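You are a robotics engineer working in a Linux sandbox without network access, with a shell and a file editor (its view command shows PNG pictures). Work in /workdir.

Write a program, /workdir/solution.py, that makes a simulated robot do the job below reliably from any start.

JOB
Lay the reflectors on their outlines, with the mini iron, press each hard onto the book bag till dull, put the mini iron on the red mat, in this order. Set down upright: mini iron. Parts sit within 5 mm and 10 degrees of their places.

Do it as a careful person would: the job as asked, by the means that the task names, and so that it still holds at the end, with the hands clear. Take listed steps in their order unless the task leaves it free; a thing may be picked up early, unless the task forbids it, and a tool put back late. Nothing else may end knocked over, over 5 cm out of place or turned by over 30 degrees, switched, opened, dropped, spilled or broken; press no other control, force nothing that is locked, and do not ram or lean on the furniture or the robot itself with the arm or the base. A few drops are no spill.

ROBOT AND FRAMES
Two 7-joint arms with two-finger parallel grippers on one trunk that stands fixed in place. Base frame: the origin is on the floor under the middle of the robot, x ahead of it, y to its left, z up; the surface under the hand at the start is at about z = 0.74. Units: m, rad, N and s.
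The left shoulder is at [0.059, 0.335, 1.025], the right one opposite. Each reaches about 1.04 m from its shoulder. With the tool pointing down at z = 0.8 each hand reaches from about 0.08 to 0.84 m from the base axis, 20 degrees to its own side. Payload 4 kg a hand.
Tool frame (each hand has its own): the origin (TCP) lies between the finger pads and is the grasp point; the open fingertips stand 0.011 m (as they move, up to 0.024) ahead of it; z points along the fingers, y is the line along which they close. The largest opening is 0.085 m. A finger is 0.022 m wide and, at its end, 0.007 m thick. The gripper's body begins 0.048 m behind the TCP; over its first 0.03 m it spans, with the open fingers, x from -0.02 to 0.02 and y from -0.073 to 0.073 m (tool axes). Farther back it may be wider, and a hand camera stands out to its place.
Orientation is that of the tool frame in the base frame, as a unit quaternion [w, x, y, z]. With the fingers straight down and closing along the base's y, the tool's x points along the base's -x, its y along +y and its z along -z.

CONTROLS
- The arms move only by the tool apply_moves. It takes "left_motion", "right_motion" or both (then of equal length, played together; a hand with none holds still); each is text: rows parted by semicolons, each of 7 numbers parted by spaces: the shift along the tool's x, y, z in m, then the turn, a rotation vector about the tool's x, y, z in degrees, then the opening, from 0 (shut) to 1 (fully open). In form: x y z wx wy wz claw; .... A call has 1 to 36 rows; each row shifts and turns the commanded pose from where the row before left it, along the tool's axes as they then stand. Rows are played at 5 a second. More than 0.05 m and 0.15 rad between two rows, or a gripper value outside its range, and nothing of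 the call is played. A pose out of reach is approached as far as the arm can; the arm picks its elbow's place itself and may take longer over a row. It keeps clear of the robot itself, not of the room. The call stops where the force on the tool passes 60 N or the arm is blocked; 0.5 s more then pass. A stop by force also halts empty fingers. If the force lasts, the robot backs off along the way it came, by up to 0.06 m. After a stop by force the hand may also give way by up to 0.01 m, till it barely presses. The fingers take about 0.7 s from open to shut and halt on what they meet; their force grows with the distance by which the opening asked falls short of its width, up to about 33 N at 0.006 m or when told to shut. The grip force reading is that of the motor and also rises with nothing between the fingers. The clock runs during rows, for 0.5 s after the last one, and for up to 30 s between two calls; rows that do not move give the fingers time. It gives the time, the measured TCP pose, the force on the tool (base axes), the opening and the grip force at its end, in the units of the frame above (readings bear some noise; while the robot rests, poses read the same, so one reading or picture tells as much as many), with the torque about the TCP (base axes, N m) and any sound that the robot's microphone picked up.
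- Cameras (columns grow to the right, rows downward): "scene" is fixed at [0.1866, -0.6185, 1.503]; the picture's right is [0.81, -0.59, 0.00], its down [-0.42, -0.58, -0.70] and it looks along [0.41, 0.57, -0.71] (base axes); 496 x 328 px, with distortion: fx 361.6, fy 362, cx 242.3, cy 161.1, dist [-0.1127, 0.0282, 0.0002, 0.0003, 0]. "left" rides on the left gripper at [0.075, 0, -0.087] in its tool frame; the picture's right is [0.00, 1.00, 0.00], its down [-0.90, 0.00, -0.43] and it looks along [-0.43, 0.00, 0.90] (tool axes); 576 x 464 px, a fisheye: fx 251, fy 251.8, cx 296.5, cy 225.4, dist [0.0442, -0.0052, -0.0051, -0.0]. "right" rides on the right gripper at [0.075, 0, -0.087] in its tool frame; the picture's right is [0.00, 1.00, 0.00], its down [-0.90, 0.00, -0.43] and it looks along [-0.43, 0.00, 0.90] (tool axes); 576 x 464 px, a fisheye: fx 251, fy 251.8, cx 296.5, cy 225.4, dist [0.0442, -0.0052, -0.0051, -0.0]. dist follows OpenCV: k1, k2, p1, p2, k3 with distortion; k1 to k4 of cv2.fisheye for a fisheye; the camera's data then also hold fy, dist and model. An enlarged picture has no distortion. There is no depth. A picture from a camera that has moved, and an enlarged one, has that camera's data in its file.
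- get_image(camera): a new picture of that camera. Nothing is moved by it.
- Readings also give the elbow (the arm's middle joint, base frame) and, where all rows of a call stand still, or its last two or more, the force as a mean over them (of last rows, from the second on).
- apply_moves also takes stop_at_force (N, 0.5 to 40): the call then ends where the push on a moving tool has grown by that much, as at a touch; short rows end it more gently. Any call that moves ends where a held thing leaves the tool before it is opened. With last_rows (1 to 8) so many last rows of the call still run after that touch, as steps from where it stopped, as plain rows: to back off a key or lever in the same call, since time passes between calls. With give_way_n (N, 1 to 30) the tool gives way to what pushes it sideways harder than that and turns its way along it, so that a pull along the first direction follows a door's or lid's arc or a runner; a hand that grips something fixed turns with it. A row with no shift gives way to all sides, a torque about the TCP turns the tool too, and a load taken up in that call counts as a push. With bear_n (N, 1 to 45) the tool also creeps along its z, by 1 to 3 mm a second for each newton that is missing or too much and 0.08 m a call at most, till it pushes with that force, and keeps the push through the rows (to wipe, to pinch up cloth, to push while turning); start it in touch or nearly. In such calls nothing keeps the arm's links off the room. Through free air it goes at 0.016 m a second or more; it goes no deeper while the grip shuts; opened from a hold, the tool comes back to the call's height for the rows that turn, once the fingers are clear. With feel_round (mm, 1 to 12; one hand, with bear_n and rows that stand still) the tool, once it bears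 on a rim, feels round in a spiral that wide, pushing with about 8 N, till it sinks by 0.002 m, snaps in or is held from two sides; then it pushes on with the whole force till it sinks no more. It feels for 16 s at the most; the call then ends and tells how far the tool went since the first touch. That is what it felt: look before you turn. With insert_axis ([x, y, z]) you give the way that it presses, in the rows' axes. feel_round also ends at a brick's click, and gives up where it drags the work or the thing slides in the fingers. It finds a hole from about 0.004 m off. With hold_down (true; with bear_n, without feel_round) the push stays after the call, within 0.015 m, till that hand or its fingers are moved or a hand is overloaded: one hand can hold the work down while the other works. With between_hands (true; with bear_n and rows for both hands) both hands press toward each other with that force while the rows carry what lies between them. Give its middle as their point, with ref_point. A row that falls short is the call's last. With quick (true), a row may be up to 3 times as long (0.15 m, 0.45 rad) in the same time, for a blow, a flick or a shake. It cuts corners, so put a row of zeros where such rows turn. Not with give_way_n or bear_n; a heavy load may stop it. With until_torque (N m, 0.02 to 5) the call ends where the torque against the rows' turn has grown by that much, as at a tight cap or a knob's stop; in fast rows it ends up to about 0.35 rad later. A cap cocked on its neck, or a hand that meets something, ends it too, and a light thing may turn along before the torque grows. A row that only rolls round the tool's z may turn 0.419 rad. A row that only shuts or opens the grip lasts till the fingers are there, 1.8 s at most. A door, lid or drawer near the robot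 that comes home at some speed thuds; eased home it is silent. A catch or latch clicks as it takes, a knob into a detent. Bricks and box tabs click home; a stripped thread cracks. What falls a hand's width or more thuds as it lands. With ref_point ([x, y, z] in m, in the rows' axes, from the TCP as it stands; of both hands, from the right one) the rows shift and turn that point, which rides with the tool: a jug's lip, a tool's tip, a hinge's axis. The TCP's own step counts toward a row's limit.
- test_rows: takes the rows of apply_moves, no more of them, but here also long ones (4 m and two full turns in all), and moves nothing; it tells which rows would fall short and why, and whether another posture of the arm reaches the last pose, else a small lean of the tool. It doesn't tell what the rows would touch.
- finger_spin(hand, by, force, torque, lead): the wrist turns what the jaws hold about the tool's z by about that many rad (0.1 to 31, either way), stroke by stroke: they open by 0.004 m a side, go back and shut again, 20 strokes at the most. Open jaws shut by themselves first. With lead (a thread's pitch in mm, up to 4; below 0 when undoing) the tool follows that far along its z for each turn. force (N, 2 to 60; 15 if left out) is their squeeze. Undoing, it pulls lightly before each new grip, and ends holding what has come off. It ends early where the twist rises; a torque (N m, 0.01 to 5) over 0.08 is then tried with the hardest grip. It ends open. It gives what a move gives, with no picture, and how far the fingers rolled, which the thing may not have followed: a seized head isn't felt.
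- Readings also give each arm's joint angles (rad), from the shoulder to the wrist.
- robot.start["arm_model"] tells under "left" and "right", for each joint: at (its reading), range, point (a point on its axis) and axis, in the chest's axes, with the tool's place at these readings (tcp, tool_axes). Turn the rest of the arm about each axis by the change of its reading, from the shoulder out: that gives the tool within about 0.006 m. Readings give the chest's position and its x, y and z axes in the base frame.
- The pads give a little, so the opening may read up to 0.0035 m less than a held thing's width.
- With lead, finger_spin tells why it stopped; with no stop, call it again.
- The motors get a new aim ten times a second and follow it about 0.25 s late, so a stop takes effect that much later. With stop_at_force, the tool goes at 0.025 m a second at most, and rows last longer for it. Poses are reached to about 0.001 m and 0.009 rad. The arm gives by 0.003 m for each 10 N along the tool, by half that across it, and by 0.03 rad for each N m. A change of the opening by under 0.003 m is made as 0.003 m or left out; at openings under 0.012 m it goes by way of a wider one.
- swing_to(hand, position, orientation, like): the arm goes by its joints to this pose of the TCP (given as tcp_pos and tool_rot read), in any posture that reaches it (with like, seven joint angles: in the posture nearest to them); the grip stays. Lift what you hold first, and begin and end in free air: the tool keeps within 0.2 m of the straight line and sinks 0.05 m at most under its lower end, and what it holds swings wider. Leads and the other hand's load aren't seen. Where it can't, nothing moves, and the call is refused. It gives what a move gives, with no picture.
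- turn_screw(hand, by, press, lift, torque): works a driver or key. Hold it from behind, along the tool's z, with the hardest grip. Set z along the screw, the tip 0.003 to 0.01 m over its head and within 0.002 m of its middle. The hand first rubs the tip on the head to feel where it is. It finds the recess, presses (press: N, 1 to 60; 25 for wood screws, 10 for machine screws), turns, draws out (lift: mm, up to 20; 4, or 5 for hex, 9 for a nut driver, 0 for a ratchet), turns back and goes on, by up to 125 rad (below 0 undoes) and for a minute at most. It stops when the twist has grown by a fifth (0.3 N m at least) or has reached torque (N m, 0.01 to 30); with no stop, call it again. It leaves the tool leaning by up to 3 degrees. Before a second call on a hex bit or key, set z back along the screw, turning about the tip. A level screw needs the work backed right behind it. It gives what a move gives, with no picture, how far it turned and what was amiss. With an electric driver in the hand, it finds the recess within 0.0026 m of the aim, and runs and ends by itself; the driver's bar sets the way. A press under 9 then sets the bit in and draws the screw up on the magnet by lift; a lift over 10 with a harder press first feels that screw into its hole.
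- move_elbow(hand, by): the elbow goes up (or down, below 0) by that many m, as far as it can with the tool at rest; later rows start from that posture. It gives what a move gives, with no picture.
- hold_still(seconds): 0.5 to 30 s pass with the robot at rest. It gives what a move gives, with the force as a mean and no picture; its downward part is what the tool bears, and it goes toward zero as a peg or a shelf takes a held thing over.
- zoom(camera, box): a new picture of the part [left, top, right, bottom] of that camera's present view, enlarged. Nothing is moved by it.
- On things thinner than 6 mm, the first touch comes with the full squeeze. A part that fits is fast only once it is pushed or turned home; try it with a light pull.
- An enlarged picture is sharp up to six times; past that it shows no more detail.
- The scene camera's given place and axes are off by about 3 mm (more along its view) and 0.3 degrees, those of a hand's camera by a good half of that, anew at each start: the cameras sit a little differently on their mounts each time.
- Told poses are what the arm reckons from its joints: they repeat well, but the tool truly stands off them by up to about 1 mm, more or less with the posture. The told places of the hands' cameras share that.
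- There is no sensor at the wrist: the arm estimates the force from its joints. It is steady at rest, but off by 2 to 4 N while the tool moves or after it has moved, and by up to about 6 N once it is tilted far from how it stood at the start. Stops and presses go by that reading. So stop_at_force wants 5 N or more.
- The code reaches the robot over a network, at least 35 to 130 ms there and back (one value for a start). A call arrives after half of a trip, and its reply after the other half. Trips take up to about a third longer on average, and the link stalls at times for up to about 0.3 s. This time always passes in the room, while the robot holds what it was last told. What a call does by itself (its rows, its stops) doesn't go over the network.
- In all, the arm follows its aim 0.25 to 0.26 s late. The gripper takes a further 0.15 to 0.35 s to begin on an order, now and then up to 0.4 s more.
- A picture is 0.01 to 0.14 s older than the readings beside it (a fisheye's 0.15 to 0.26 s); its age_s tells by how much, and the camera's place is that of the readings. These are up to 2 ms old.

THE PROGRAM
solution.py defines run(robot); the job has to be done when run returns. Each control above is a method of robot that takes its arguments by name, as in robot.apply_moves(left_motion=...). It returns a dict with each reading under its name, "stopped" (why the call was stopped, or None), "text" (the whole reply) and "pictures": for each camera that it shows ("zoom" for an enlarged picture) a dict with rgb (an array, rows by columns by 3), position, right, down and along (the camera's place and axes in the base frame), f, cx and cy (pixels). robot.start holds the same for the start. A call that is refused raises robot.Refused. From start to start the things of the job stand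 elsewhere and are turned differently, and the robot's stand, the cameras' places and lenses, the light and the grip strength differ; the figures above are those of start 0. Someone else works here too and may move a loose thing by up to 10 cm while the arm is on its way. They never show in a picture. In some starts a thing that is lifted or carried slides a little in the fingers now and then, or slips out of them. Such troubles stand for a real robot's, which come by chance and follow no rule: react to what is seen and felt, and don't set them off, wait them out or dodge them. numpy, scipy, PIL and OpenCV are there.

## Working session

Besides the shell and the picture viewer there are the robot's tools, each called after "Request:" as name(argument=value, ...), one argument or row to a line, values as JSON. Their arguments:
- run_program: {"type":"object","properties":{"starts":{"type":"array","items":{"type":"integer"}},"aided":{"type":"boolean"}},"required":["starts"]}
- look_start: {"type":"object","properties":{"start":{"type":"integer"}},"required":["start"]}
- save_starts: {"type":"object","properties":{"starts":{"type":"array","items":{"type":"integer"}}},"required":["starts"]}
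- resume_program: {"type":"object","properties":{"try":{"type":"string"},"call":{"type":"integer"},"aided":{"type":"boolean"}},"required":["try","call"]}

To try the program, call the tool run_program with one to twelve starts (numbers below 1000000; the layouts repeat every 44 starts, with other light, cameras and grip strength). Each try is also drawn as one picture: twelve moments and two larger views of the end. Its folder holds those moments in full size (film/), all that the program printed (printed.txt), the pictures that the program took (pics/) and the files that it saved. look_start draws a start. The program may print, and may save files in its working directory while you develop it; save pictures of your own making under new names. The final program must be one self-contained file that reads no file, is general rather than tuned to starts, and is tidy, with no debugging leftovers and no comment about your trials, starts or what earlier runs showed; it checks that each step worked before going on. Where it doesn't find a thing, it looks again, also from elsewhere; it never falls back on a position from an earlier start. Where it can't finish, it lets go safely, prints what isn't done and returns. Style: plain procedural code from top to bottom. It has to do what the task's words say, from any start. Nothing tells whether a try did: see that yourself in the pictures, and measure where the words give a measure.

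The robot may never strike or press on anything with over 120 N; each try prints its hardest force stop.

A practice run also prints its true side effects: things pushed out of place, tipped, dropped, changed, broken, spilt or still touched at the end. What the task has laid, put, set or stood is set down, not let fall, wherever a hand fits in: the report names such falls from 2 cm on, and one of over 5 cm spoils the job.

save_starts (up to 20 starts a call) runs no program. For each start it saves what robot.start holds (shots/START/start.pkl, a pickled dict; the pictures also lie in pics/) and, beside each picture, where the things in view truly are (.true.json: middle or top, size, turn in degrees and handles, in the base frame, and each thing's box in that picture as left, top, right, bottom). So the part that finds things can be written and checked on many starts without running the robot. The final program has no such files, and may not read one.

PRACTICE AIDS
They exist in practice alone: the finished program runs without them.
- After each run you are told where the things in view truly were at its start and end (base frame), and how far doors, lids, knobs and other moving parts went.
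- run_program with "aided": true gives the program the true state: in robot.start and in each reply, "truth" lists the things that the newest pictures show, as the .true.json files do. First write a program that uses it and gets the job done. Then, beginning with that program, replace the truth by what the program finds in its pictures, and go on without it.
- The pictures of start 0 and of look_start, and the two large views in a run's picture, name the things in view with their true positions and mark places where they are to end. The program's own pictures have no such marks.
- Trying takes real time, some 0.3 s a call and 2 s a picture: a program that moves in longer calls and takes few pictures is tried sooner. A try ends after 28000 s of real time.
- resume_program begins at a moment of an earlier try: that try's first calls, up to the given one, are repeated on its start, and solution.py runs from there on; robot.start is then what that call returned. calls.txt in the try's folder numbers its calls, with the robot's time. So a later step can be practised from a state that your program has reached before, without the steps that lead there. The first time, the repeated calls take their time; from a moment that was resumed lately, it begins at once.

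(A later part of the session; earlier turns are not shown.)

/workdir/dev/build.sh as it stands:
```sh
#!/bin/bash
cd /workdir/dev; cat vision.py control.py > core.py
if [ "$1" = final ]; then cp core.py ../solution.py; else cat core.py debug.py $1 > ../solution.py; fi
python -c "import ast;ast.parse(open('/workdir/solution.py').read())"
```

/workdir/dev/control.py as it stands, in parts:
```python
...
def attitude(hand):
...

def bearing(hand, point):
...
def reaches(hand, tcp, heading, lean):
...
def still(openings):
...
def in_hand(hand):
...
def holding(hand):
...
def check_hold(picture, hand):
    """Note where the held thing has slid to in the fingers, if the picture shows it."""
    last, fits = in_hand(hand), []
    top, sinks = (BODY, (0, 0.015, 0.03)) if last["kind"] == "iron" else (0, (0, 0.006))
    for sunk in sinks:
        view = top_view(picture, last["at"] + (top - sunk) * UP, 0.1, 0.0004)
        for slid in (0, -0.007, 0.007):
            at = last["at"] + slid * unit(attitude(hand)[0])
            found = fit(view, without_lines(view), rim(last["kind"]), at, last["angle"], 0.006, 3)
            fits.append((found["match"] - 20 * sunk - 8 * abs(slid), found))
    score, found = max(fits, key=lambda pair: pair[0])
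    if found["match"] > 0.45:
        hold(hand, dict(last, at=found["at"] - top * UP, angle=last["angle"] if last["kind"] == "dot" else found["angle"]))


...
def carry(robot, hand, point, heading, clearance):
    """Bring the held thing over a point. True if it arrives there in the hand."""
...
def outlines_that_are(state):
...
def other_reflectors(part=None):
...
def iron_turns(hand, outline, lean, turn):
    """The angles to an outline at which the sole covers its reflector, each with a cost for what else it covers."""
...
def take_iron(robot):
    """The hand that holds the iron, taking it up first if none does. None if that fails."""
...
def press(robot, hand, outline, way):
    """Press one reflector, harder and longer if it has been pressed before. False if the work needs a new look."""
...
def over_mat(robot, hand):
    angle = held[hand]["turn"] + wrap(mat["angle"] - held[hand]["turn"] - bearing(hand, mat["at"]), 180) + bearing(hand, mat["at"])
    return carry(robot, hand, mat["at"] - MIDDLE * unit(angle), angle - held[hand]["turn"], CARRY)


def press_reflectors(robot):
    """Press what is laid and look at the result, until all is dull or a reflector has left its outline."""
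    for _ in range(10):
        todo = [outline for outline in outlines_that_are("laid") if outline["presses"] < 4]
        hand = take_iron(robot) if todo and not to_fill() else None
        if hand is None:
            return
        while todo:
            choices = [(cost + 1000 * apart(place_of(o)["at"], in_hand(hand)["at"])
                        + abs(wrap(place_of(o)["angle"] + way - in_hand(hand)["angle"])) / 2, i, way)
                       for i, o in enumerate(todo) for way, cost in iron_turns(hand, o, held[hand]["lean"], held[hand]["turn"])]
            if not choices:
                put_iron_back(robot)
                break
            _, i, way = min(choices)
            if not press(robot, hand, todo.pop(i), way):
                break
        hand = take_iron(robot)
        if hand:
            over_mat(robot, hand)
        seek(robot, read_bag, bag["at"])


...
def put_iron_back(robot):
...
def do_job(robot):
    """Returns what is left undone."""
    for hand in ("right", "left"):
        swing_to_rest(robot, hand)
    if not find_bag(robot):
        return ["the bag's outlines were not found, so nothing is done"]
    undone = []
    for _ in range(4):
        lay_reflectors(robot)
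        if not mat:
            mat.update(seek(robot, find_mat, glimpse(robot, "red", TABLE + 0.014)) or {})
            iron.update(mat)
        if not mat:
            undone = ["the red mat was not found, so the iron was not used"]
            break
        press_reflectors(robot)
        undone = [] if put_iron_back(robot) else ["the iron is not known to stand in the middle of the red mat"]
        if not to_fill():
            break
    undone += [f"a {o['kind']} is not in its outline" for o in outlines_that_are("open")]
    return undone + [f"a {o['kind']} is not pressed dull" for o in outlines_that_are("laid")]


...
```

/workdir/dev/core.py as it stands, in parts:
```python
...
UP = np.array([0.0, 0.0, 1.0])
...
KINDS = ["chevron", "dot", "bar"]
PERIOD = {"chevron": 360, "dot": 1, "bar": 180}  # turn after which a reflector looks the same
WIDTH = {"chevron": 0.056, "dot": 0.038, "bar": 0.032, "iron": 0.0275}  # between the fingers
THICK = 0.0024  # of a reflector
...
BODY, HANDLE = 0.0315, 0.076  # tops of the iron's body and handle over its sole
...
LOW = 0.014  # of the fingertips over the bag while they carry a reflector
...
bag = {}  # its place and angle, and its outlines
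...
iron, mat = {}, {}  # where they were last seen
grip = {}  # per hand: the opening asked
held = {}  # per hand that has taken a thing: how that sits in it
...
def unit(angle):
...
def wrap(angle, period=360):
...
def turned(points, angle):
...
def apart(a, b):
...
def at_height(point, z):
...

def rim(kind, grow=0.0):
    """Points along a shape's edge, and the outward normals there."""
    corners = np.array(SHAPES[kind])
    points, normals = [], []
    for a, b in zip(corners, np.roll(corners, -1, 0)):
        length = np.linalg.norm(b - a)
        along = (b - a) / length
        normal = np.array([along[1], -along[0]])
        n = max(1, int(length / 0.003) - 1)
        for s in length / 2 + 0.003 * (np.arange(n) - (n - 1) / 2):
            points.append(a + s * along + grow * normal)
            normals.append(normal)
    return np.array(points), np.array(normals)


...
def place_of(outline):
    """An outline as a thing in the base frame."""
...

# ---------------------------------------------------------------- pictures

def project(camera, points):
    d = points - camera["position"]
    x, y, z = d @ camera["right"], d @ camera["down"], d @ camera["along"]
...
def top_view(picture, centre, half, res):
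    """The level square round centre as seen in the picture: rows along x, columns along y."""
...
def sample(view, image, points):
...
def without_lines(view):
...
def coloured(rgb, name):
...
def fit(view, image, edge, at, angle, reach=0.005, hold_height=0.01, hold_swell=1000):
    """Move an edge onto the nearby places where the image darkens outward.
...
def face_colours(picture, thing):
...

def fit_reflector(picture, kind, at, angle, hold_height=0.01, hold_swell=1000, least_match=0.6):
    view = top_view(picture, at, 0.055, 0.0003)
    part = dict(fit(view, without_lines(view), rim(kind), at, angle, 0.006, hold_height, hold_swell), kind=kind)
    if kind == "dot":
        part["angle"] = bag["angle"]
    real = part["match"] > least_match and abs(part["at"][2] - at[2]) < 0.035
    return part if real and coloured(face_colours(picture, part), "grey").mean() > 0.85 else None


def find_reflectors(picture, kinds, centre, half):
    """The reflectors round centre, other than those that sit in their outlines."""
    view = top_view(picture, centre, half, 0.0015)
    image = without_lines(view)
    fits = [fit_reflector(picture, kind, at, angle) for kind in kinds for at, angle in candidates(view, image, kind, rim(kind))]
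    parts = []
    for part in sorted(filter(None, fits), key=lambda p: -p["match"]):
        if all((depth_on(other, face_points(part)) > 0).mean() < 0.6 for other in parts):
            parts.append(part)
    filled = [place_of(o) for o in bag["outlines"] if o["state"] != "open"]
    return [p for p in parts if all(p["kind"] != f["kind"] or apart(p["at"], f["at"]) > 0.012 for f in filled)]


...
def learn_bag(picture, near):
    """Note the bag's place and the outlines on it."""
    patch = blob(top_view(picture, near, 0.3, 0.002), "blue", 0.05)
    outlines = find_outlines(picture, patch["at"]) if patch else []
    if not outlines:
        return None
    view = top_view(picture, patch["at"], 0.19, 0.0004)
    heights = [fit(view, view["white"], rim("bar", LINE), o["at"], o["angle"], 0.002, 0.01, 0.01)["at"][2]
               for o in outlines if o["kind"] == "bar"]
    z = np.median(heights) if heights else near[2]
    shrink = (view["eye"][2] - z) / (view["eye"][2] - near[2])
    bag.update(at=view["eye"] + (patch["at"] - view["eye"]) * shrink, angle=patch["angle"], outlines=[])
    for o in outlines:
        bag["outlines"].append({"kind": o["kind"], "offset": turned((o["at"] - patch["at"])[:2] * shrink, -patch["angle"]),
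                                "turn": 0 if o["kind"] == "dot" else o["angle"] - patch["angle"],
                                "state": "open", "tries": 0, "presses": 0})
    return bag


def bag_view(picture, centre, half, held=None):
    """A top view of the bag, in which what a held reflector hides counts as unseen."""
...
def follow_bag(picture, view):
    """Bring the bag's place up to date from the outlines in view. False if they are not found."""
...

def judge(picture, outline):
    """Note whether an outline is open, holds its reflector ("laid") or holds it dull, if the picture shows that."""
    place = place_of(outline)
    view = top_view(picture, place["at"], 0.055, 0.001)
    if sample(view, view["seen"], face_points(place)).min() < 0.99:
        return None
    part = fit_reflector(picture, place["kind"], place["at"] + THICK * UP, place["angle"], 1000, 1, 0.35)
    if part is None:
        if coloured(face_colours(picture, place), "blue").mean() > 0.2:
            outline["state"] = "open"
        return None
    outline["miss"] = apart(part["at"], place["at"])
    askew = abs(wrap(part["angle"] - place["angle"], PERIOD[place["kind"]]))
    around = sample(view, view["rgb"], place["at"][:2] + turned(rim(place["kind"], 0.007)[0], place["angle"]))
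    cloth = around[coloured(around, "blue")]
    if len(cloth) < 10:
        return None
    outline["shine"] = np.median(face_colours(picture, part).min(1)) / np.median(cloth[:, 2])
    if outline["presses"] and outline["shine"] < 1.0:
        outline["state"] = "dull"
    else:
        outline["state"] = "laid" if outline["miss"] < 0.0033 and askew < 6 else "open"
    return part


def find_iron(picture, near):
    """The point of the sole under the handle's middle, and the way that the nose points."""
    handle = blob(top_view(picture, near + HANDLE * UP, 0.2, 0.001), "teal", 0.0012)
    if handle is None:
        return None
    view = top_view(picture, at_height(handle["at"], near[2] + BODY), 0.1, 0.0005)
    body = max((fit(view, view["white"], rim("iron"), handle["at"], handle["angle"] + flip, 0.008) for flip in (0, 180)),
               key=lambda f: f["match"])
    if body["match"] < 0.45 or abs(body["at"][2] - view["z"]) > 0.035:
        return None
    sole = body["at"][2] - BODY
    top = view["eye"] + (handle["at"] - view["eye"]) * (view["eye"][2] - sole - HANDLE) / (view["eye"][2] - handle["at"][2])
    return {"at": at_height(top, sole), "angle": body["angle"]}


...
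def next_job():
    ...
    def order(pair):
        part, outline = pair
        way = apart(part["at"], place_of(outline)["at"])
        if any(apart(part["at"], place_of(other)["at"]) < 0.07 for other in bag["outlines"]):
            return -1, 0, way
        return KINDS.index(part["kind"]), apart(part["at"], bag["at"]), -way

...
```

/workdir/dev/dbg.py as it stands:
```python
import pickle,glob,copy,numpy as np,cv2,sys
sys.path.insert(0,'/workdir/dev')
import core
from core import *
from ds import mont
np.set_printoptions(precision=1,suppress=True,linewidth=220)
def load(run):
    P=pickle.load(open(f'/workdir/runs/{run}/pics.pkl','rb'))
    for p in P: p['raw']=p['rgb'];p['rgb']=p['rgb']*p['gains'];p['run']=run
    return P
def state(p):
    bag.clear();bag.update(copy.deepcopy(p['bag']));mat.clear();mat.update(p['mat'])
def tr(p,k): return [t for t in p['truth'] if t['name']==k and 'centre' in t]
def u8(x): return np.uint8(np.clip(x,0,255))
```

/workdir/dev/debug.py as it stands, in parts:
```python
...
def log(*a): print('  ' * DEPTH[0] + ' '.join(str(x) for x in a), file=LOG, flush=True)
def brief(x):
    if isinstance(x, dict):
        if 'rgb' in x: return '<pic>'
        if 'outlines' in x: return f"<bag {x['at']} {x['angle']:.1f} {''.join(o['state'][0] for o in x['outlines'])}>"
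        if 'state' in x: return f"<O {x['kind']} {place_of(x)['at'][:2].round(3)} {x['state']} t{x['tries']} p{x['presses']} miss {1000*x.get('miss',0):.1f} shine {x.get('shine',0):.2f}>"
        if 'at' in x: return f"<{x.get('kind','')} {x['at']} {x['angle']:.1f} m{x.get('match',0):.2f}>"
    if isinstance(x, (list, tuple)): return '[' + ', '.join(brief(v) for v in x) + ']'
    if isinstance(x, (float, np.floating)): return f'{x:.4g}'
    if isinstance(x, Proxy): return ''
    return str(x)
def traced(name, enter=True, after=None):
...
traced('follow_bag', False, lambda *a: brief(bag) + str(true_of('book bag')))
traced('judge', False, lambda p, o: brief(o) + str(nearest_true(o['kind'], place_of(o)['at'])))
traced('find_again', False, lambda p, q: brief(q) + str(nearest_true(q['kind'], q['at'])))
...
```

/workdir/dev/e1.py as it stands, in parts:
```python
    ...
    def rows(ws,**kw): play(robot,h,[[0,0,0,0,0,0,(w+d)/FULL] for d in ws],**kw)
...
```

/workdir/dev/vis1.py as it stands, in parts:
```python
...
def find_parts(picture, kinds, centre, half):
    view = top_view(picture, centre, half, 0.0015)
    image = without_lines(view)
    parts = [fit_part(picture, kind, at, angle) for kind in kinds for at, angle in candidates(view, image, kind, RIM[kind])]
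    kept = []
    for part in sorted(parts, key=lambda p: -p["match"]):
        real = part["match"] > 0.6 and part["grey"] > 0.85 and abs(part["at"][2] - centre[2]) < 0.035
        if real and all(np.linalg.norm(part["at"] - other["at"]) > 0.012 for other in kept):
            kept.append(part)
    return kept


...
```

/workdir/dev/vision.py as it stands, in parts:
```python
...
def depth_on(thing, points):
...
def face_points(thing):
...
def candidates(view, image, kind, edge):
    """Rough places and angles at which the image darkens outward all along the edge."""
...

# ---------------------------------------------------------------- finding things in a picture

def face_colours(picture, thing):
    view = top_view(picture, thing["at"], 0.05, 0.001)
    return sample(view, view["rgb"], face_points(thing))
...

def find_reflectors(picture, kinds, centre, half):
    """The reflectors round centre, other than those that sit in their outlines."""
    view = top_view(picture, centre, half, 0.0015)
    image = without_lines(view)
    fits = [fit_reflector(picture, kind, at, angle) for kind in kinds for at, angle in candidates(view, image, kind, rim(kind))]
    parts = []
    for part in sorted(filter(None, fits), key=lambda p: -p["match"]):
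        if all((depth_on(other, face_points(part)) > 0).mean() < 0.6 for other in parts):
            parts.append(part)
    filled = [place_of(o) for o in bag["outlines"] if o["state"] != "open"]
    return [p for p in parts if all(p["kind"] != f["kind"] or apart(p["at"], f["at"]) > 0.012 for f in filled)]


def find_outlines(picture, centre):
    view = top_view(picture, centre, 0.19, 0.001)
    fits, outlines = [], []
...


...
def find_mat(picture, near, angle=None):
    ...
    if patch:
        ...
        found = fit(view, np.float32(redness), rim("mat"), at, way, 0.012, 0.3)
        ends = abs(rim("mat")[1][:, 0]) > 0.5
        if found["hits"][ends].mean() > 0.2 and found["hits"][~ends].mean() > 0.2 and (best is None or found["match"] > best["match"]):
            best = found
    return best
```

```bash
cd /workdir/dev; cp vision.py vision_017.py; cp control.py control_017.py; python - <<'E'
s=open('vision.py').read()
old=s[s.index('def fit_reflector('):s.index('def find_reflectors(')]
new='''def fit_reflector(picture, kind, at, angle, least_match=0.6):
    """Among the outlines a reflector's height is known, and its edge is told from their lines by being brighter."""
    on_bag = sighted_at(picture["position"], at, bag["at"][2] + THICK)
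    if among_outlines(on_bag, 0.035):
        view = top_view(picture, on_bag, 0.055, 0.0003)
        part = fit(view, without_lines(view) ** 3, rim(kind), on_bag, angle, 0.006, 1000, 1)
    else:
        view = top_view(picture, at, 0.055, 0.0003)
        part = fit(view, without_lines(view), rim(kind), at, angle, 0.006)
    part.update(kind=kind, angle=bag["angle"] if kind == "dot" else part["angle"])
    real = part["match"] > least_match and abs(part["at"][2] - at[2]) < 0.035
    return part if real and coloured(face_colours(picture, part), "grey").mean() > 0.85 else None


'''
s=s.replace(old,new)
s=s.replace('''def rim(kind, grow=0.0):''','''def sighted_at(eye, point, z):
    """Where the line of sight through a point is at height z."""
    return eye + (point - eye) * (eye[2] - z) / (eye[2] - point[2])


def rim(kind, grow=0.0):''')
s=s.replace('''

# ---------------------------------------------------------------- pictures
''','''

def among_outlines(point, within):
    return any(apart(point, place_of(outline)["at"]) < within for outline in bag["outlines"])


# ---------------------------------------------------------------- pictures
''')
s=s.replace('''place["angle"], 1000, 1, 0.35)''','''place["angle"], 0.35)''')
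s=s.replace('''    top = view["eye"] + (handle["at"] - view["eye"]) * (view["eye"][2] - sole - HANDLE) / (view["eye"][2] - handle["at"][2])
    return {"at": at_height(top, sole), "angle": body["angle"]}''','''    return {"at": at_height(sighted_at(view["eye"], handle["at"], sole + HANDLE), sole), "angle": body["angle"]}''')
s=s.replace('''    shrink = (view["eye"][2] - z) / (view["eye"][2] - near[2])
    bag.update(at=view["eye"] + (patch["at"] - view["eye"]) * shrink, angle=patch["angle"], outlines=[])
    for o in outlines:
        bag["outlines"].append({"kind": o["kind"], "offset": turned((o["at"] - patch["at"])[:2] * shrink, -patch["angle"]),
                                "turn": 0 if o["kind"] == "dot" else o["angle"] - patch["angle"],
                                "state": "open", "tries": 0, "presses": 0})
''','''    bag.update(at=sighted_at(view["eye"], patch["at"], z), angle=patch["angle"], outlines=[])
    for o in outlines:
        offset = turned((sighted_at(view["eye"], o["at"], z) - bag["at"])[:2], -bag["angle"])
        turn = 0 if o["kind"] == "dot" else o["angle"] - bag["angle"]
        bag["outlines"].append({"kind": o["kind"], "offset": offset, "turn": turn, "state": "open", "tries": 0, "presses": 0})
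''')
open('vision.py','w').write(s)
c=open('control.py').read()
c=c.replace('''        if any(apart(part["at"], place_of(other)["at"]) < 0.07 for other in bag["outlines"]):''','''        if among_outlines(part["at"], 0.07):''')
open('control.py','w').write(c)
E
./build.sh
cat > t10.py <<'E'
from dbg import *
import core,sys,os
from multiprocessing import Pool
runs=[os.path.basename(d) for d in sorted(glob.glob('/workdir/runs/01[567]_start*'))]
def one(run):
    P=load(run);out=[];st=[]
    for i,p in enumerate(P):
        if p['tag'] not in('look_down',) or not p['bag']: continue
        state(p)
        c=bag['at']
        u,v=project(p,c)
        central=not(abs(u-p['rgb'].shape[1]/2)>60 or abs(v-p['rgb'].shape[0]/2)>80)
        before=''.join(o['state'][0] for o in bag['outlines'])
        if central:
            if not follow_bag(p,bag_view(p,c,0.19)): out.append((run,i,'nofollow'));continue
            for o in bag['outlines']:
                r=judge(p,o)
                if r is not None: st.append((o['presses']>0,o['miss'],o['shine']))
                elif o['state']!='open': out.append((run,i,'none',o['kind']))
        spot=sighted_at(p['position'],p['position']+p['along'],c[2])
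        sp=find_reflectors(p,KINDS,spot,0.19)
        near=[(s['kind'],(s['at']*1000).round(),round(s['match'],2)) for s in sp if among_outlines(s['at'],0.07)]
        after=''.join(o['state'][0] for o in bag['outlines'])
        if near or (before!=after and after!='dddddddd'): out.append((run,i,central,before,after,near))
    return out,st
with Pool(8) as pool: R=pool.map(one,runs)
for o,_ in R:
    for l in o: print(l)
S=np.array([s for _,st in R for s in st])
for k in (0,1):
    T=S[S[:,0]==k];print(k,len(T),'miss max',T[:,1].max()*1000,'shine',T[:,2].min(),T[:,2].max())
E
time python t10.py
```

```text
('015_start0', 8, True, 'oooooooo', 'oooooooo', [('chevron', array([ 665., -190.,  767.]), np.float64(1.0))])
('015_start0', 10, True, 'oooooooo', 'oooooooo', [('chevron', array([ 665., -190.,  767.]), np.float64(1.0))])
('015_start0', 12, True, 'oooooooo', 'oooooooo', [('chevron', array([ 666., -190.,  767.]), np.float64(0.96))])
('015_start0', 14, True, 'oooooooo', 'oooooooo', [('chevron', array([ 666., -190.,  767.]), np.float64(0.92))])
('016_start12', 29, True, 'llllllll', 'llllllll', [('bar', array([593., 109., 788.]), np.float64(0.68))])
('016_start16', 28, True, 'llllllll', 'llllllll', [('bar', array([ 586., -121.,  761.]), np.float64(0.63))])
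('016_start16', 42, True, 'llllllll', 'dddddddd', [('bar', array([ 596., -123.,  787.]), np.float64(0.66))])
('016_start20', 28, True, 'llllllll', 'llllllll', [('bar', array([ 591., -178.,  787.]), np.float64(0.65))])
('016_start7', 32, True, 'llllllll', 'llllllll', [('bar', array([ 540., -131.,  793.]), np.float64(0.65))])
('017_start101', 23, True, 'lllllloo', 'lllllloo', [('bar', array([537.,  45., 768.]), np.float64(1.0))])
('017_start102', 28, True, 'llllllll', 'llllllll', [('bar', array([539., -78., 790.]), np.float64(0.66))])
('017_start103', 26, True, 'lllllloo', 'lllllolo', [])
('017_start107', 27, True, 'lllllllo', 'lllllllo', [('bar', array([582., 121., 768.]), np.float64(1.0))])
('017_start108', 28, True, 'llllllll', 'llllllll', [('bar', array([ 590., -185.,  789.]), np.float64(0.68))])
('017_start108', 32, False, 'llllllll', 'llllllll', [('bar', array([ 585., -188.,  769.]), np.float64(0.63))])
('017_start110', 29, True, 'llllllll', 'llllllll', [('bar', array([589., -63., 771.]), np.float64(0.68)), ('bar', array([593.,  27., 789.]), np.float64(0.66))])
('017_start110', 31, False, 'llllllll', 'llllllll', [('dot', array([ 662., -152.,  771.]), np.float64(1.0))])
('017_start110', 32, False, 'llllllll', 'llllllll', [('dot', array([ 662., -153.,  771.]), np.float64(1.0))])
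('017_start111', 29, True, 'llllllll', 'llllllll', [('bar', array([542.,   7., 787.]), np.float64(0.65))])
('017_start111', 32, True, 'lllllllo', 'lllllllo', [('bar', array([ 542., -124.,  771.]), np.float64(1.0)), ('bar', array([542.,  10., 787.]), np.float64(0.66))])
('017_start111', 36, True, 'llllllll', 'llllllll', [('bar', array([536., -85., 763.]), np.float64(0.63))])
('017_start112', 28, True, 'llllllll', 'llllllll', [('bar', array([ 535., -131.,  768.]), np.float64(0.66))])
0 227 miss max 5.842679179693671 shine 1.3587543964385986 1.8182560205459595
1 168 miss max 4.5767494892681455 shine 0.6387302875518799 0.7597647309303284
real	1m11.422s
user	2m14.044s
sys	0m4.487s
```

```bash
cd /workdir/runs; python - <<'E'
import re,glob,numpy as np,collections
for key in ('note_spare','find_again'):
    D=collections.defaultdict(list)
    for f in glob.glob('01[567]_start*/log.txt'):
        for l in open(f):
            if '< '+key in l:
                ms=re.findall(r'<(\w+) \[(.*?)\] \S+ m([\d.]+)>',l)
                for k,at,m in (ms if key=='note_spare' else ms[:1]):
                    D[k].append(float(m))
                    if float(m)<0.8: print(key,f[:12],k,at,m)
    for k,v in D.items(): print(key,k,len(v),np.percentile(v,[0,1,5,20,50]))
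E
```

```text
note_spare 017_start103 bar  0.5431 -0.1058  0.7909 0.78
note_spare chevron 76 [0.88  0.895 1.    1.    1.   ]
note_spare dot 50 [1. 1. 1. 1. 1.]
note_spare bar 89 [0.78   0.8592 1.     1.     1.    ]
find_again 015_start0/l dot  0.6436 -0.2565  0.789  0.00
find_again 015_start0/l bar  0.5845 -0.2009  0.7945 0.79
find_again 015_start0/l bar  0.587  -0.0602  0.7939 0.74
find_again 017_start103 bar  0.5395 -0.11    0.7679 0.60
find_again chevron 71 [0.8   0.814 0.95  1.    1.   ]
find_again dot 44 [0.     0.3784 1.     1.     1.    ]
find_again bar 74 [0.6    0.7022 0.88   1.     1.    ]
```

```bash
cd /workdir/runs; for s in 101 102 103 104 105 106 107 108 109 110 111 112; do echo $s $(grep -o '< follow_bag True <bag \[[^]]*\] [-0-9.]*' 017_start$s/log.txt | sed 's/.*\[//; s/\]//' | awk '{if(NR==1){a=$1;b=$1;c=$2;d=$2;e=$3;f=$3} if($1<a)a=$1; if($1>b)b=$1; if($2<c)c=$2; if($2>d)d=$2; if($3<e)e=$3; if($3>f)f=$3} END{print a,b,"|",c,d,"|",e,f}'); done; grep -n 'pic 29' -A22 017_start110/log.txt | sed 's/ q \[[^]]*\]//' | cut -c1-200
```

```text
101 0.5855 0.5899 | -0.0299 -0.0255 | 0.7595 0.7656
102 0.5857 0.5903 | -0.0303 -0.0264 | 0.7652 0.7692
103 0.5853 0.5907 | -0.0309 -0.0265 | 0.7653 0.7673
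104 0.6374 0.6415 | -0.0809 -0.0772 | 0.7643 0.7669
105 0.6359 0.6403 | 0.0689 0.0734 | 0.7672 0.7696
106 0.5848 0.5906 | -0.0819 -0.0754 | 0.7604 0.7659
107 0.6354 0.6413 | 0.0175 0.0229 | 0.764 0.7666
108 0.635 0.6399 | -0.1326 -0.127 | 0.7657 0.7695
109 0.5856 0.5897 | 0.0174 0.0241 | 0.7655 0.7676
110 0.6344 0.6405 | -0.0332 -0.0261 | 0.7618 0.769
111 0.5847 0.5914 | -0.0328 -0.0267 | 0.7658 0.7689
112 0.5867 0.5921 | -0.0805 -0.0765 | 0.7658 0.7693
268:  # 145 zoom {'camera': 'left', 'box': [155, 0, 438, 282]} pic 29 look_down
269-  < follow_bag True <bag [ 0.6381 -0.0276  0.769 ] 90.0 llllllll>[]
270-  < judge <chevron [0.6693 0.0255 0.7714] 272.7 m0.90> <O chevron [0.667 0.027] laid t1 p0 miss 2.4 shine 1.74>
271-  < judge <chevron [ 0.6694 -0.0288  0.7714] 272.7 m0.80> <O chevron [ 0.667 -0.028] laid t1 p0 miss 2.1 shine 1.75>
272-  < judge <chevron [ 0.6681 -0.0807  0.7714] 267.8 m0.70> <O chevron [ 0.668 -0.082] laid t1 p0 miss 1.8 shine 1.71>
273-  < judge <dot [0.6691 0.0861 0.7714] 90.0 m0.80> <O dot [0.667 0.087] laid t1 p0 miss 2.1 shine 1.56>
274-  < judge <dot [ 0.6687 -0.1432  0.7714] 90.0 m0.80> <O dot [ 0.668 -0.142] laid t1 p0 miss 1.4 shine 1.52>
275-  < judge <bar [0.5882 0.0671 0.7714] 93.5 m0.69> <O bar [0.588 0.066] laid t1 p0 miss 0.9 shine 1.58>
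276-  < judge <bar [ 0.5908 -0.1235  0.7713] 90.3 m1.00> <O bar [ 0.588 -0.122] laid t1 p0 miss 2.6 shine 1.52>
277-  < judge <bar [ 0.5888 -0.0253  0.7714] 90.2 m0.87> <O bar [ 0.588 -0.028] laid t1 p0 miss 2.9 shine 1.52>
278-  < note_spare None []
279-< search None 
280-# 146 get_image {'camera': 'scene'} pic 30 glimpse
281-< glimpse [ 0.63  -0.31   0.754] 
282-# 147 t=275.0 apply left [0.4202, 0.3798, 0.979] o 0.0848 F [1.2, -2.0, 1.3]  
283-# 148 t=279.6 apply right [0.5708, -0.3101, 0.9607] o 0.0852 F [0.2, -0.7, -0.1]  
284-# 149 zoom {'camera': 'right', 'box': [154, 0, 437, 283]} pic 31 look_down
285-< find_mat < [ 0.632  -0.322   0.7476] 180.1 m1.00> []
286-> grasp_iron []
287-  # 150 t=280.9 apply right [0.5731, -0.3222, 0.9541] o 0.0852 F [0.9, 1.5, -0.5]  
288-  # 151 zoom {'camera': 'right', 'box': [154, 0, 438, 283]} pic 32 look_down
289-  < find_iron < [ 0.6164 -0.322   0.7521] 360.1 m0.00> []
290-  < plan_iron [right, 15, 0] 
```

```bash
cd /workdir/dev; python - <<'E'
s=open('vision.py').read()
old=s[s.index('def find_reflectors('):s.index('def find_outlines(')]
new='''def find_reflectors(picture, kinds, centre, half):
    """The reflectors round centre, other than those that sit in their outlines."""
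    view = top_view(picture, centre, half, 0.0015)
    image = without_lines(view)
    fits = [fit_reflector(picture, kind, *guess) for kind in kinds for guess in candidates(view, image, kind, rim(kind))]
    parts = []
    for part in sorted(filter(None, fits), key=lambda p: -p["match"]):
        new = all((depth_on(other, face_points(part)) > 0).mean() < 0.6 for other in parts)
        if new and seen_all_round(part["kind"], part["hits"], 0.3):
            parts.append(part)
    filled = [place_of(o) for o in bag["outlines"] if o["state"] != "open"]
    return [p for p in parts if all(p["kind"] != f["kind"] or apart(p["at"], f["at"]) > 0.02 for f in filled)]


'''
s=s.replace(old,new)
s=s.replace('''

# ---------------------------------------------------------------- finding things in a picture
''','''

def seen_all_round(kind, hits, share):
    """True if a fit has hit this share of a shape's ends and of its sides."""
    ends = abs(rim(kind)[1][:, 0]) > 0.5
    return min(hits[ends].mean(), hits[~ends].mean()) > share


# ---------------------------------------------------------------- finding things in a picture
''')
s=s.replace('''        ends = abs(rim("mat")[1][:, 0]) > 0.5
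        if found["hits"][ends].mean() > 0.2 and found["hits"][~ends].mean() > 0.2 and (best is None or found["match"] > best["match"]):
''','''        if seen_all_round("mat", found["hits"], 0.2) and (best is None or found["match"] > best["match"]):
''')
open('vision.py','w').write(s)
E
./build.sh; time python t10.py
```

```text
('015_start0', 8, True, 'oooooooo', 'oooooooo', [('chevron', array([ 665., -190.,  767.]), np.float64(1.0))])
('015_start0', 10, True, 'oooooooo', 'oooooooo', [('chevron', array([ 665., -190.,  767.]), np.float64(1.0))])
('015_start0', 12, True, 'oooooooo', 'oooooooo', [('chevron', array([ 666., -190.,  767.]), np.float64(0.96))])
('015_start0', 14, True, 'oooooooo', 'oooooooo', [('chevron', array([ 666., -190.,  767.]), np.float64(0.92))])
('017_start101', 23, True, 'lllllloo', 'lllllloo', [('bar', array([537.,  45., 768.]), np.float64(1.0))])
('017_start103', 26, True, 'lllllloo', 'lllllolo', [])
('017_start107', 27, True, 'lllllllo', 'lllllllo', [('bar', array([582., 121., 768.]), np.float64(1.0))])
('017_start111', 32, True, 'lllllllo', 'lllllllo', [('bar', array([ 542., -124.,  771.]), np.float64(1.0))])
0 227 miss max 5.842679179693671 shine 1.3587543964385986 1.8182560205459595
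1 168 miss max 4.5767494892681455 shine 0.6387302875518799 0.7597647309303284
real	1m10.362s
user	2m12.710s
sys	0m4.822s
```

```bash
cd /workdir/dev; python - <<'E'
s=open('vision.py').read()
old=s[s.index('def judge('):s.index('def find_iron(')]
new='''def judge(picture, outline):
    """Note whether an outline is open, holds its reflector ("laid") or holds it dull, if the picture shows that."""
    place = place_of(outline)
    view = top_view(picture, place["at"], 0.055, 0.001)
    face = sample(view, view["rgb"], face_points(place))
    around = sample(view, view["rgb"], place["at"][:2] + turned(rim(place["kind"], 0.007)[0], place["angle"]))
    bare, covered, cloth = coloured(face, "blue"), coloured(face, "grey"), around[coloured(around, "blue")]
    if sample(view, view["seen"], face_points(place)).min() < 0.99 or len(cloth) < 10 or (bare | covered).mean() < 0.6:
        return
    outline["bare"] = bare.mean() > 0.02
    if outline["presses"] and covered.mean() > 0.5 and np.median(face[covered].min(1)) < np.median(cloth[:, 2]):
        outline["state"] = "dull"
        return
    part = fit_reflector(picture, place["kind"], place["at"] + THICK * UP, place["angle"])
    inside = (part and not outline["bare"] and apart(part["at"], place["at"]) < 0.0033
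              and abs(wrap(part["angle"] - place["angle"], PERIOD[place["kind"]])) < 6)
    outline["state"] = "laid" if inside else "open"


'''
s=s.replace(old,new)
s=s.replace("def fit_reflector(picture, kind, at, angle, least_match=0.6):","def fit_reflector(picture, kind, at, angle):").replace('part["match"] > least_match and','part["match"] > 0.6 and')
open('vision.py','w').write(s)
E
./build.sh
cat > t11.py <<'E'
from dbg import *
import core,sys,os
from multiprocessing import Pool
runs=[os.path.basename(d) for d in sorted(glob.glob('/workdir/runs/01[67]_start*'))]
def one(run):
    P=load(run);st=[];out=[];sens=[]
    rng=np.random.default_rng(1)
    for i,p in enumerate(P):
        if p['tag'] not in('look_down','lay') or not p['bag']: continue
        state(p)
        c=bag['at']
        if p['tag']=='look_down':
            u,v=project(p,c)
            if (abs(u-p['rgb'].shape[1]/2)>60 or abs(v-p['rgb'].shape[0]/2)>80): continue
            if not follow_bag(p,bag_view(p,c,0.19)): continue
            os_=bag['outlines']
        else:
            h=np.array(p['rgb'].shape[1::-1])/2
            o=min([o for o in bag['outlines'] if o['state']=='open' and o['tries']],key=lambda o:np.linalg.norm(project(p,place_of(o)['at'])-h))
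            if not follow_bag(p,bag_view(p,place_of(o)['at'],0.15)): out.append((run,i,'nofollow'));continue
            os_=[o]
        for o in os_:
            b=o['state'];o['state']='?';judge(p,o)
            pl=place_of(o);f=face_colours(p,pl)
            bare,cov=coloured(f,'blue').mean(),coloured(f,'grey').mean()
            st.append((p['tag'],o['state'],bare,cov))
            if o['state']=='?' or (o['state']=='open' and cov>0.3) or (o['state']=='dull' and o['bare']): out.append((run,i,p['tag'],o['kind'],b,o['state'],round(bare,2),round(cov,2)))
            if o['state']=='laid':
                part=fit_reflector(p,pl['kind'],pl['at']+THICK*UP,pl['angle'])
                for k in range(2):
                    d=rng.uniform(0.003,0.016);a=rng.choice([0,90,180,270,rng.uniform(0,360)])
                    q=dict(o,offset=turned((part['at']+d*unit(a)-bag['at'])[:2],-bag['angle']),state='laid')
                    judge(p,q);sens.append((d,q['state']=='laid',o['kind']))
    return out,st,sens
with Pool(8) as pool: R=pool.map(one,runs)
for o,_,_ in R:
    for l in o: print(l)
S=[s for _,st,_ in R for s in st]
for tag in('look_down','lay'):
    for state_ in('open','laid','dull'):
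        T=np.array([s[2:] for s in S if s[0]==tag and s[1]==state_])
        if len(T): print(tag,state_,len(T),T.min(0)*100,T.max(0)*100)
X=[s for _,_,x in R for s in x]
print(len(X),sorted([(round(d*1000,1),k) for d,l,k in X if l])[-10:])
E
time python t11.py
```

```text
('017_start101', 23, 'look_down', 'bar', 'open', 'open', np.float64(0.24), np.float64(0.76))
('017_start107', 27, 'look_down', 'bar', 'open', 'open', np.float64(0.04), np.float64(0.96))
('017_start111', 32, 'look_down', 'bar', 'open', 'open', np.float64(0.11), np.float64(0.89))
look_down open 235 [4. 0.] [100.  96.]
look_down laid 213 [  0. 100.] [  0. 100.]
look_down dull 160 [ 0.  95.8] [  0. 100.]
lay laid 161 [  0. 100.] [  0. 100.]
748 [(3.1, 'dot'), (3.1, 'dot'), (3.1, 'dot'), (3.3, 'bar'), (3.3, 'bar'), (3.3, 'bar'), (6.0, 'bar'), (6.6, 'bar'), (6.7, 'bar'), (6.7, 'bar')]
real	0m29.601s
user	0m52.501s
sys	0m4.594s
```

```bash
cd /workdir/dev; python - <<'E'
c=open('control.py').read()
c=c.replace('''    score, found = max(fits, key=lambda pair: pair[0])
''','''    found = max(fits, key=lambda pair: pair[0])[1]
''')
c=c.replace('''    angle = held[hand]["turn"] + wrap(mat["angle"] - held[hand]["turn"] - bearing(hand, mat["at"]), 180) + bearing(hand, mat["at"])
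''','''    easiest = bearing(hand, mat["at"]) + held[hand]["turn"]
    angle = easiest + wrap(mat["angle"] - easiest, 180)
''')
c=c.replace('''def press_reflectors(robot):''','''def next_press(hand, todo):
    """Which of these outlines the held iron gets to most easily, and at what angle to it. None if it reaches none."""
    last, choices = in_hand(hand), []
    for index, outline in enumerate(todo):
        place = place_of(outline)
        for way, cost in iron_turns(hand, outline, held[hand]["lean"], held[hand]["turn"]):
            cost += 1000 * apart(place["at"], last["at"]) + abs(wrap(place["angle"] + way - last["angle"])) / 2
            choices.append((cost, index, way))
    return min(choices)[1:] if choices else None


def press_reflectors(robot):''')
old=c[c.index('            choices = [(cost + 1000 * apart(place_of(o)'):c.index('        hand = take_iron(robot)\n        if hand:\n            over_mat')]
c=c.replace(old,'''            choice = next_press(hand, todo)
            if not choice:
                put_iron_back(robot)
                break
            index, way = choice
            if not press(robot, hand, todo.pop(index), way):
                break
''')
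c=c.replace('''    return undone + [f"a {o['kind']} is not pressed dull"''','''    undone += [f"a {o['kind']} is pressed on off its outline" for o in outlines_that_are("dull") if o["bare"]]
    return undone + [f"a {o['kind']} is not pressed dull"''')
open('control.py','w').write(c)
d=open('debug.py').read()
d=d.replace('''miss {1000*x.get('miss',0):.1f} shine {x.get('shine',0):.2f}>"''','''miss {1000*x.get('miss',0):.1f} shine {x.get('shine',0):.2f}>"''')
d=d.replace('''traced('judge', False''','''_judge = judge
def judge(p, o):
    _judge(p, o)
    pl = place_of(o); part = fit_reflector(p, pl['kind'], pl['at'] + THICK * UP, pl['angle'])
    view = top_view(p, pl['at'], 0.055, 0.001)
    ar = sample(view, view['rgb'], pl['at'][:2] + turned(rim(pl['kind'], 0.007)[0], pl['angle'])); cl = ar[coloured(ar, 'blue')]
    if part and len(cl): o['miss'] = apart(part['at'], pl['at']); o['shine'] = np.median(face_colours(p, pl).min(1)) / np.median(cl[:, 2])
    return part
traced('judge', False''')
open('debug.py','w').write(d)
E
cat > inj1.py <<'E'

# ---- fault injection: reflectors dropped in the carry, or set down somewhere else
RNG = [None]; COUNT = {'drop': 0, 'moved': 0}
_play = play
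def play(robot, hand, rows, **opt):
    stack = [f.name for f in traceback.extract_stack()]
    if hand in held and holding(hand) and 'carry' in stack and 'misplace' not in stack and held[hand]['kind'] != 'iron' and len(rows) > 4 and COUNT['drop'] < 4 and RNG[0].random() < 0.3:
        k = RNG[0].integers(0, len(rows) - 2); COUNT['drop'] += 1
        if k: _play(robot, hand, rows[:k])
        log('TROUBLE drop', brief(in_hand(hand)))
        _play(robot, hand, still([WIDTH[held[hand]['kind']] + 0.008] * 4))
        _play(robot, hand, still([grip[hand]] * 3))
        return False
    return _play(robot, hand, rows, **opt)
_bring = bring
def misplace(robot, hand):
    t = in_hand(hand)
    for _ in range(100):
        to = t['at'] + RNG[0].uniform(0.04, 0.1) * unit(RNG[0].uniform(0, 360)); h = attitude(hand)[0] + RNG[0].uniform(-40, 40)
        if all(apart(to, o['at']) > 0.075 for o in other_reflectors()) and to[0] < bag['at'][0] + 0.13 and abs(to[1] - bag['at'][1]) > 0.19 and reaches(hand, to + 0.02 * UP, h, held[hand]['lean']): break
    else: return False
    log('TROUBLE moved', t['kind'], to); COUNT['moved'] += 1
    carry(robot, hand, at_height(to, bag['at'][2]), h, LOW)
    return True
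def bring(robot, hand, outline, turn):
    if COUNT['moved'] < 2 and RNG[0].random() < 0.3 and misplace(robot, hand): return False
    return _bring(robot, hand, outline, turn)
_run2 = run
def run(robot):
    RNG[0] = np.random.default_rng(int(robot.start['pictures']['scene']['rgb'].sum()))
    _run2(robot)
E
./build.sh inj1.py; cat ../runs/017_start101/calls.txt | tail -3 | cut -c1-150
```

```text
242 508.7 s apply_moves
243 508.8 s zoom
244 513.3 s apply_moves
```

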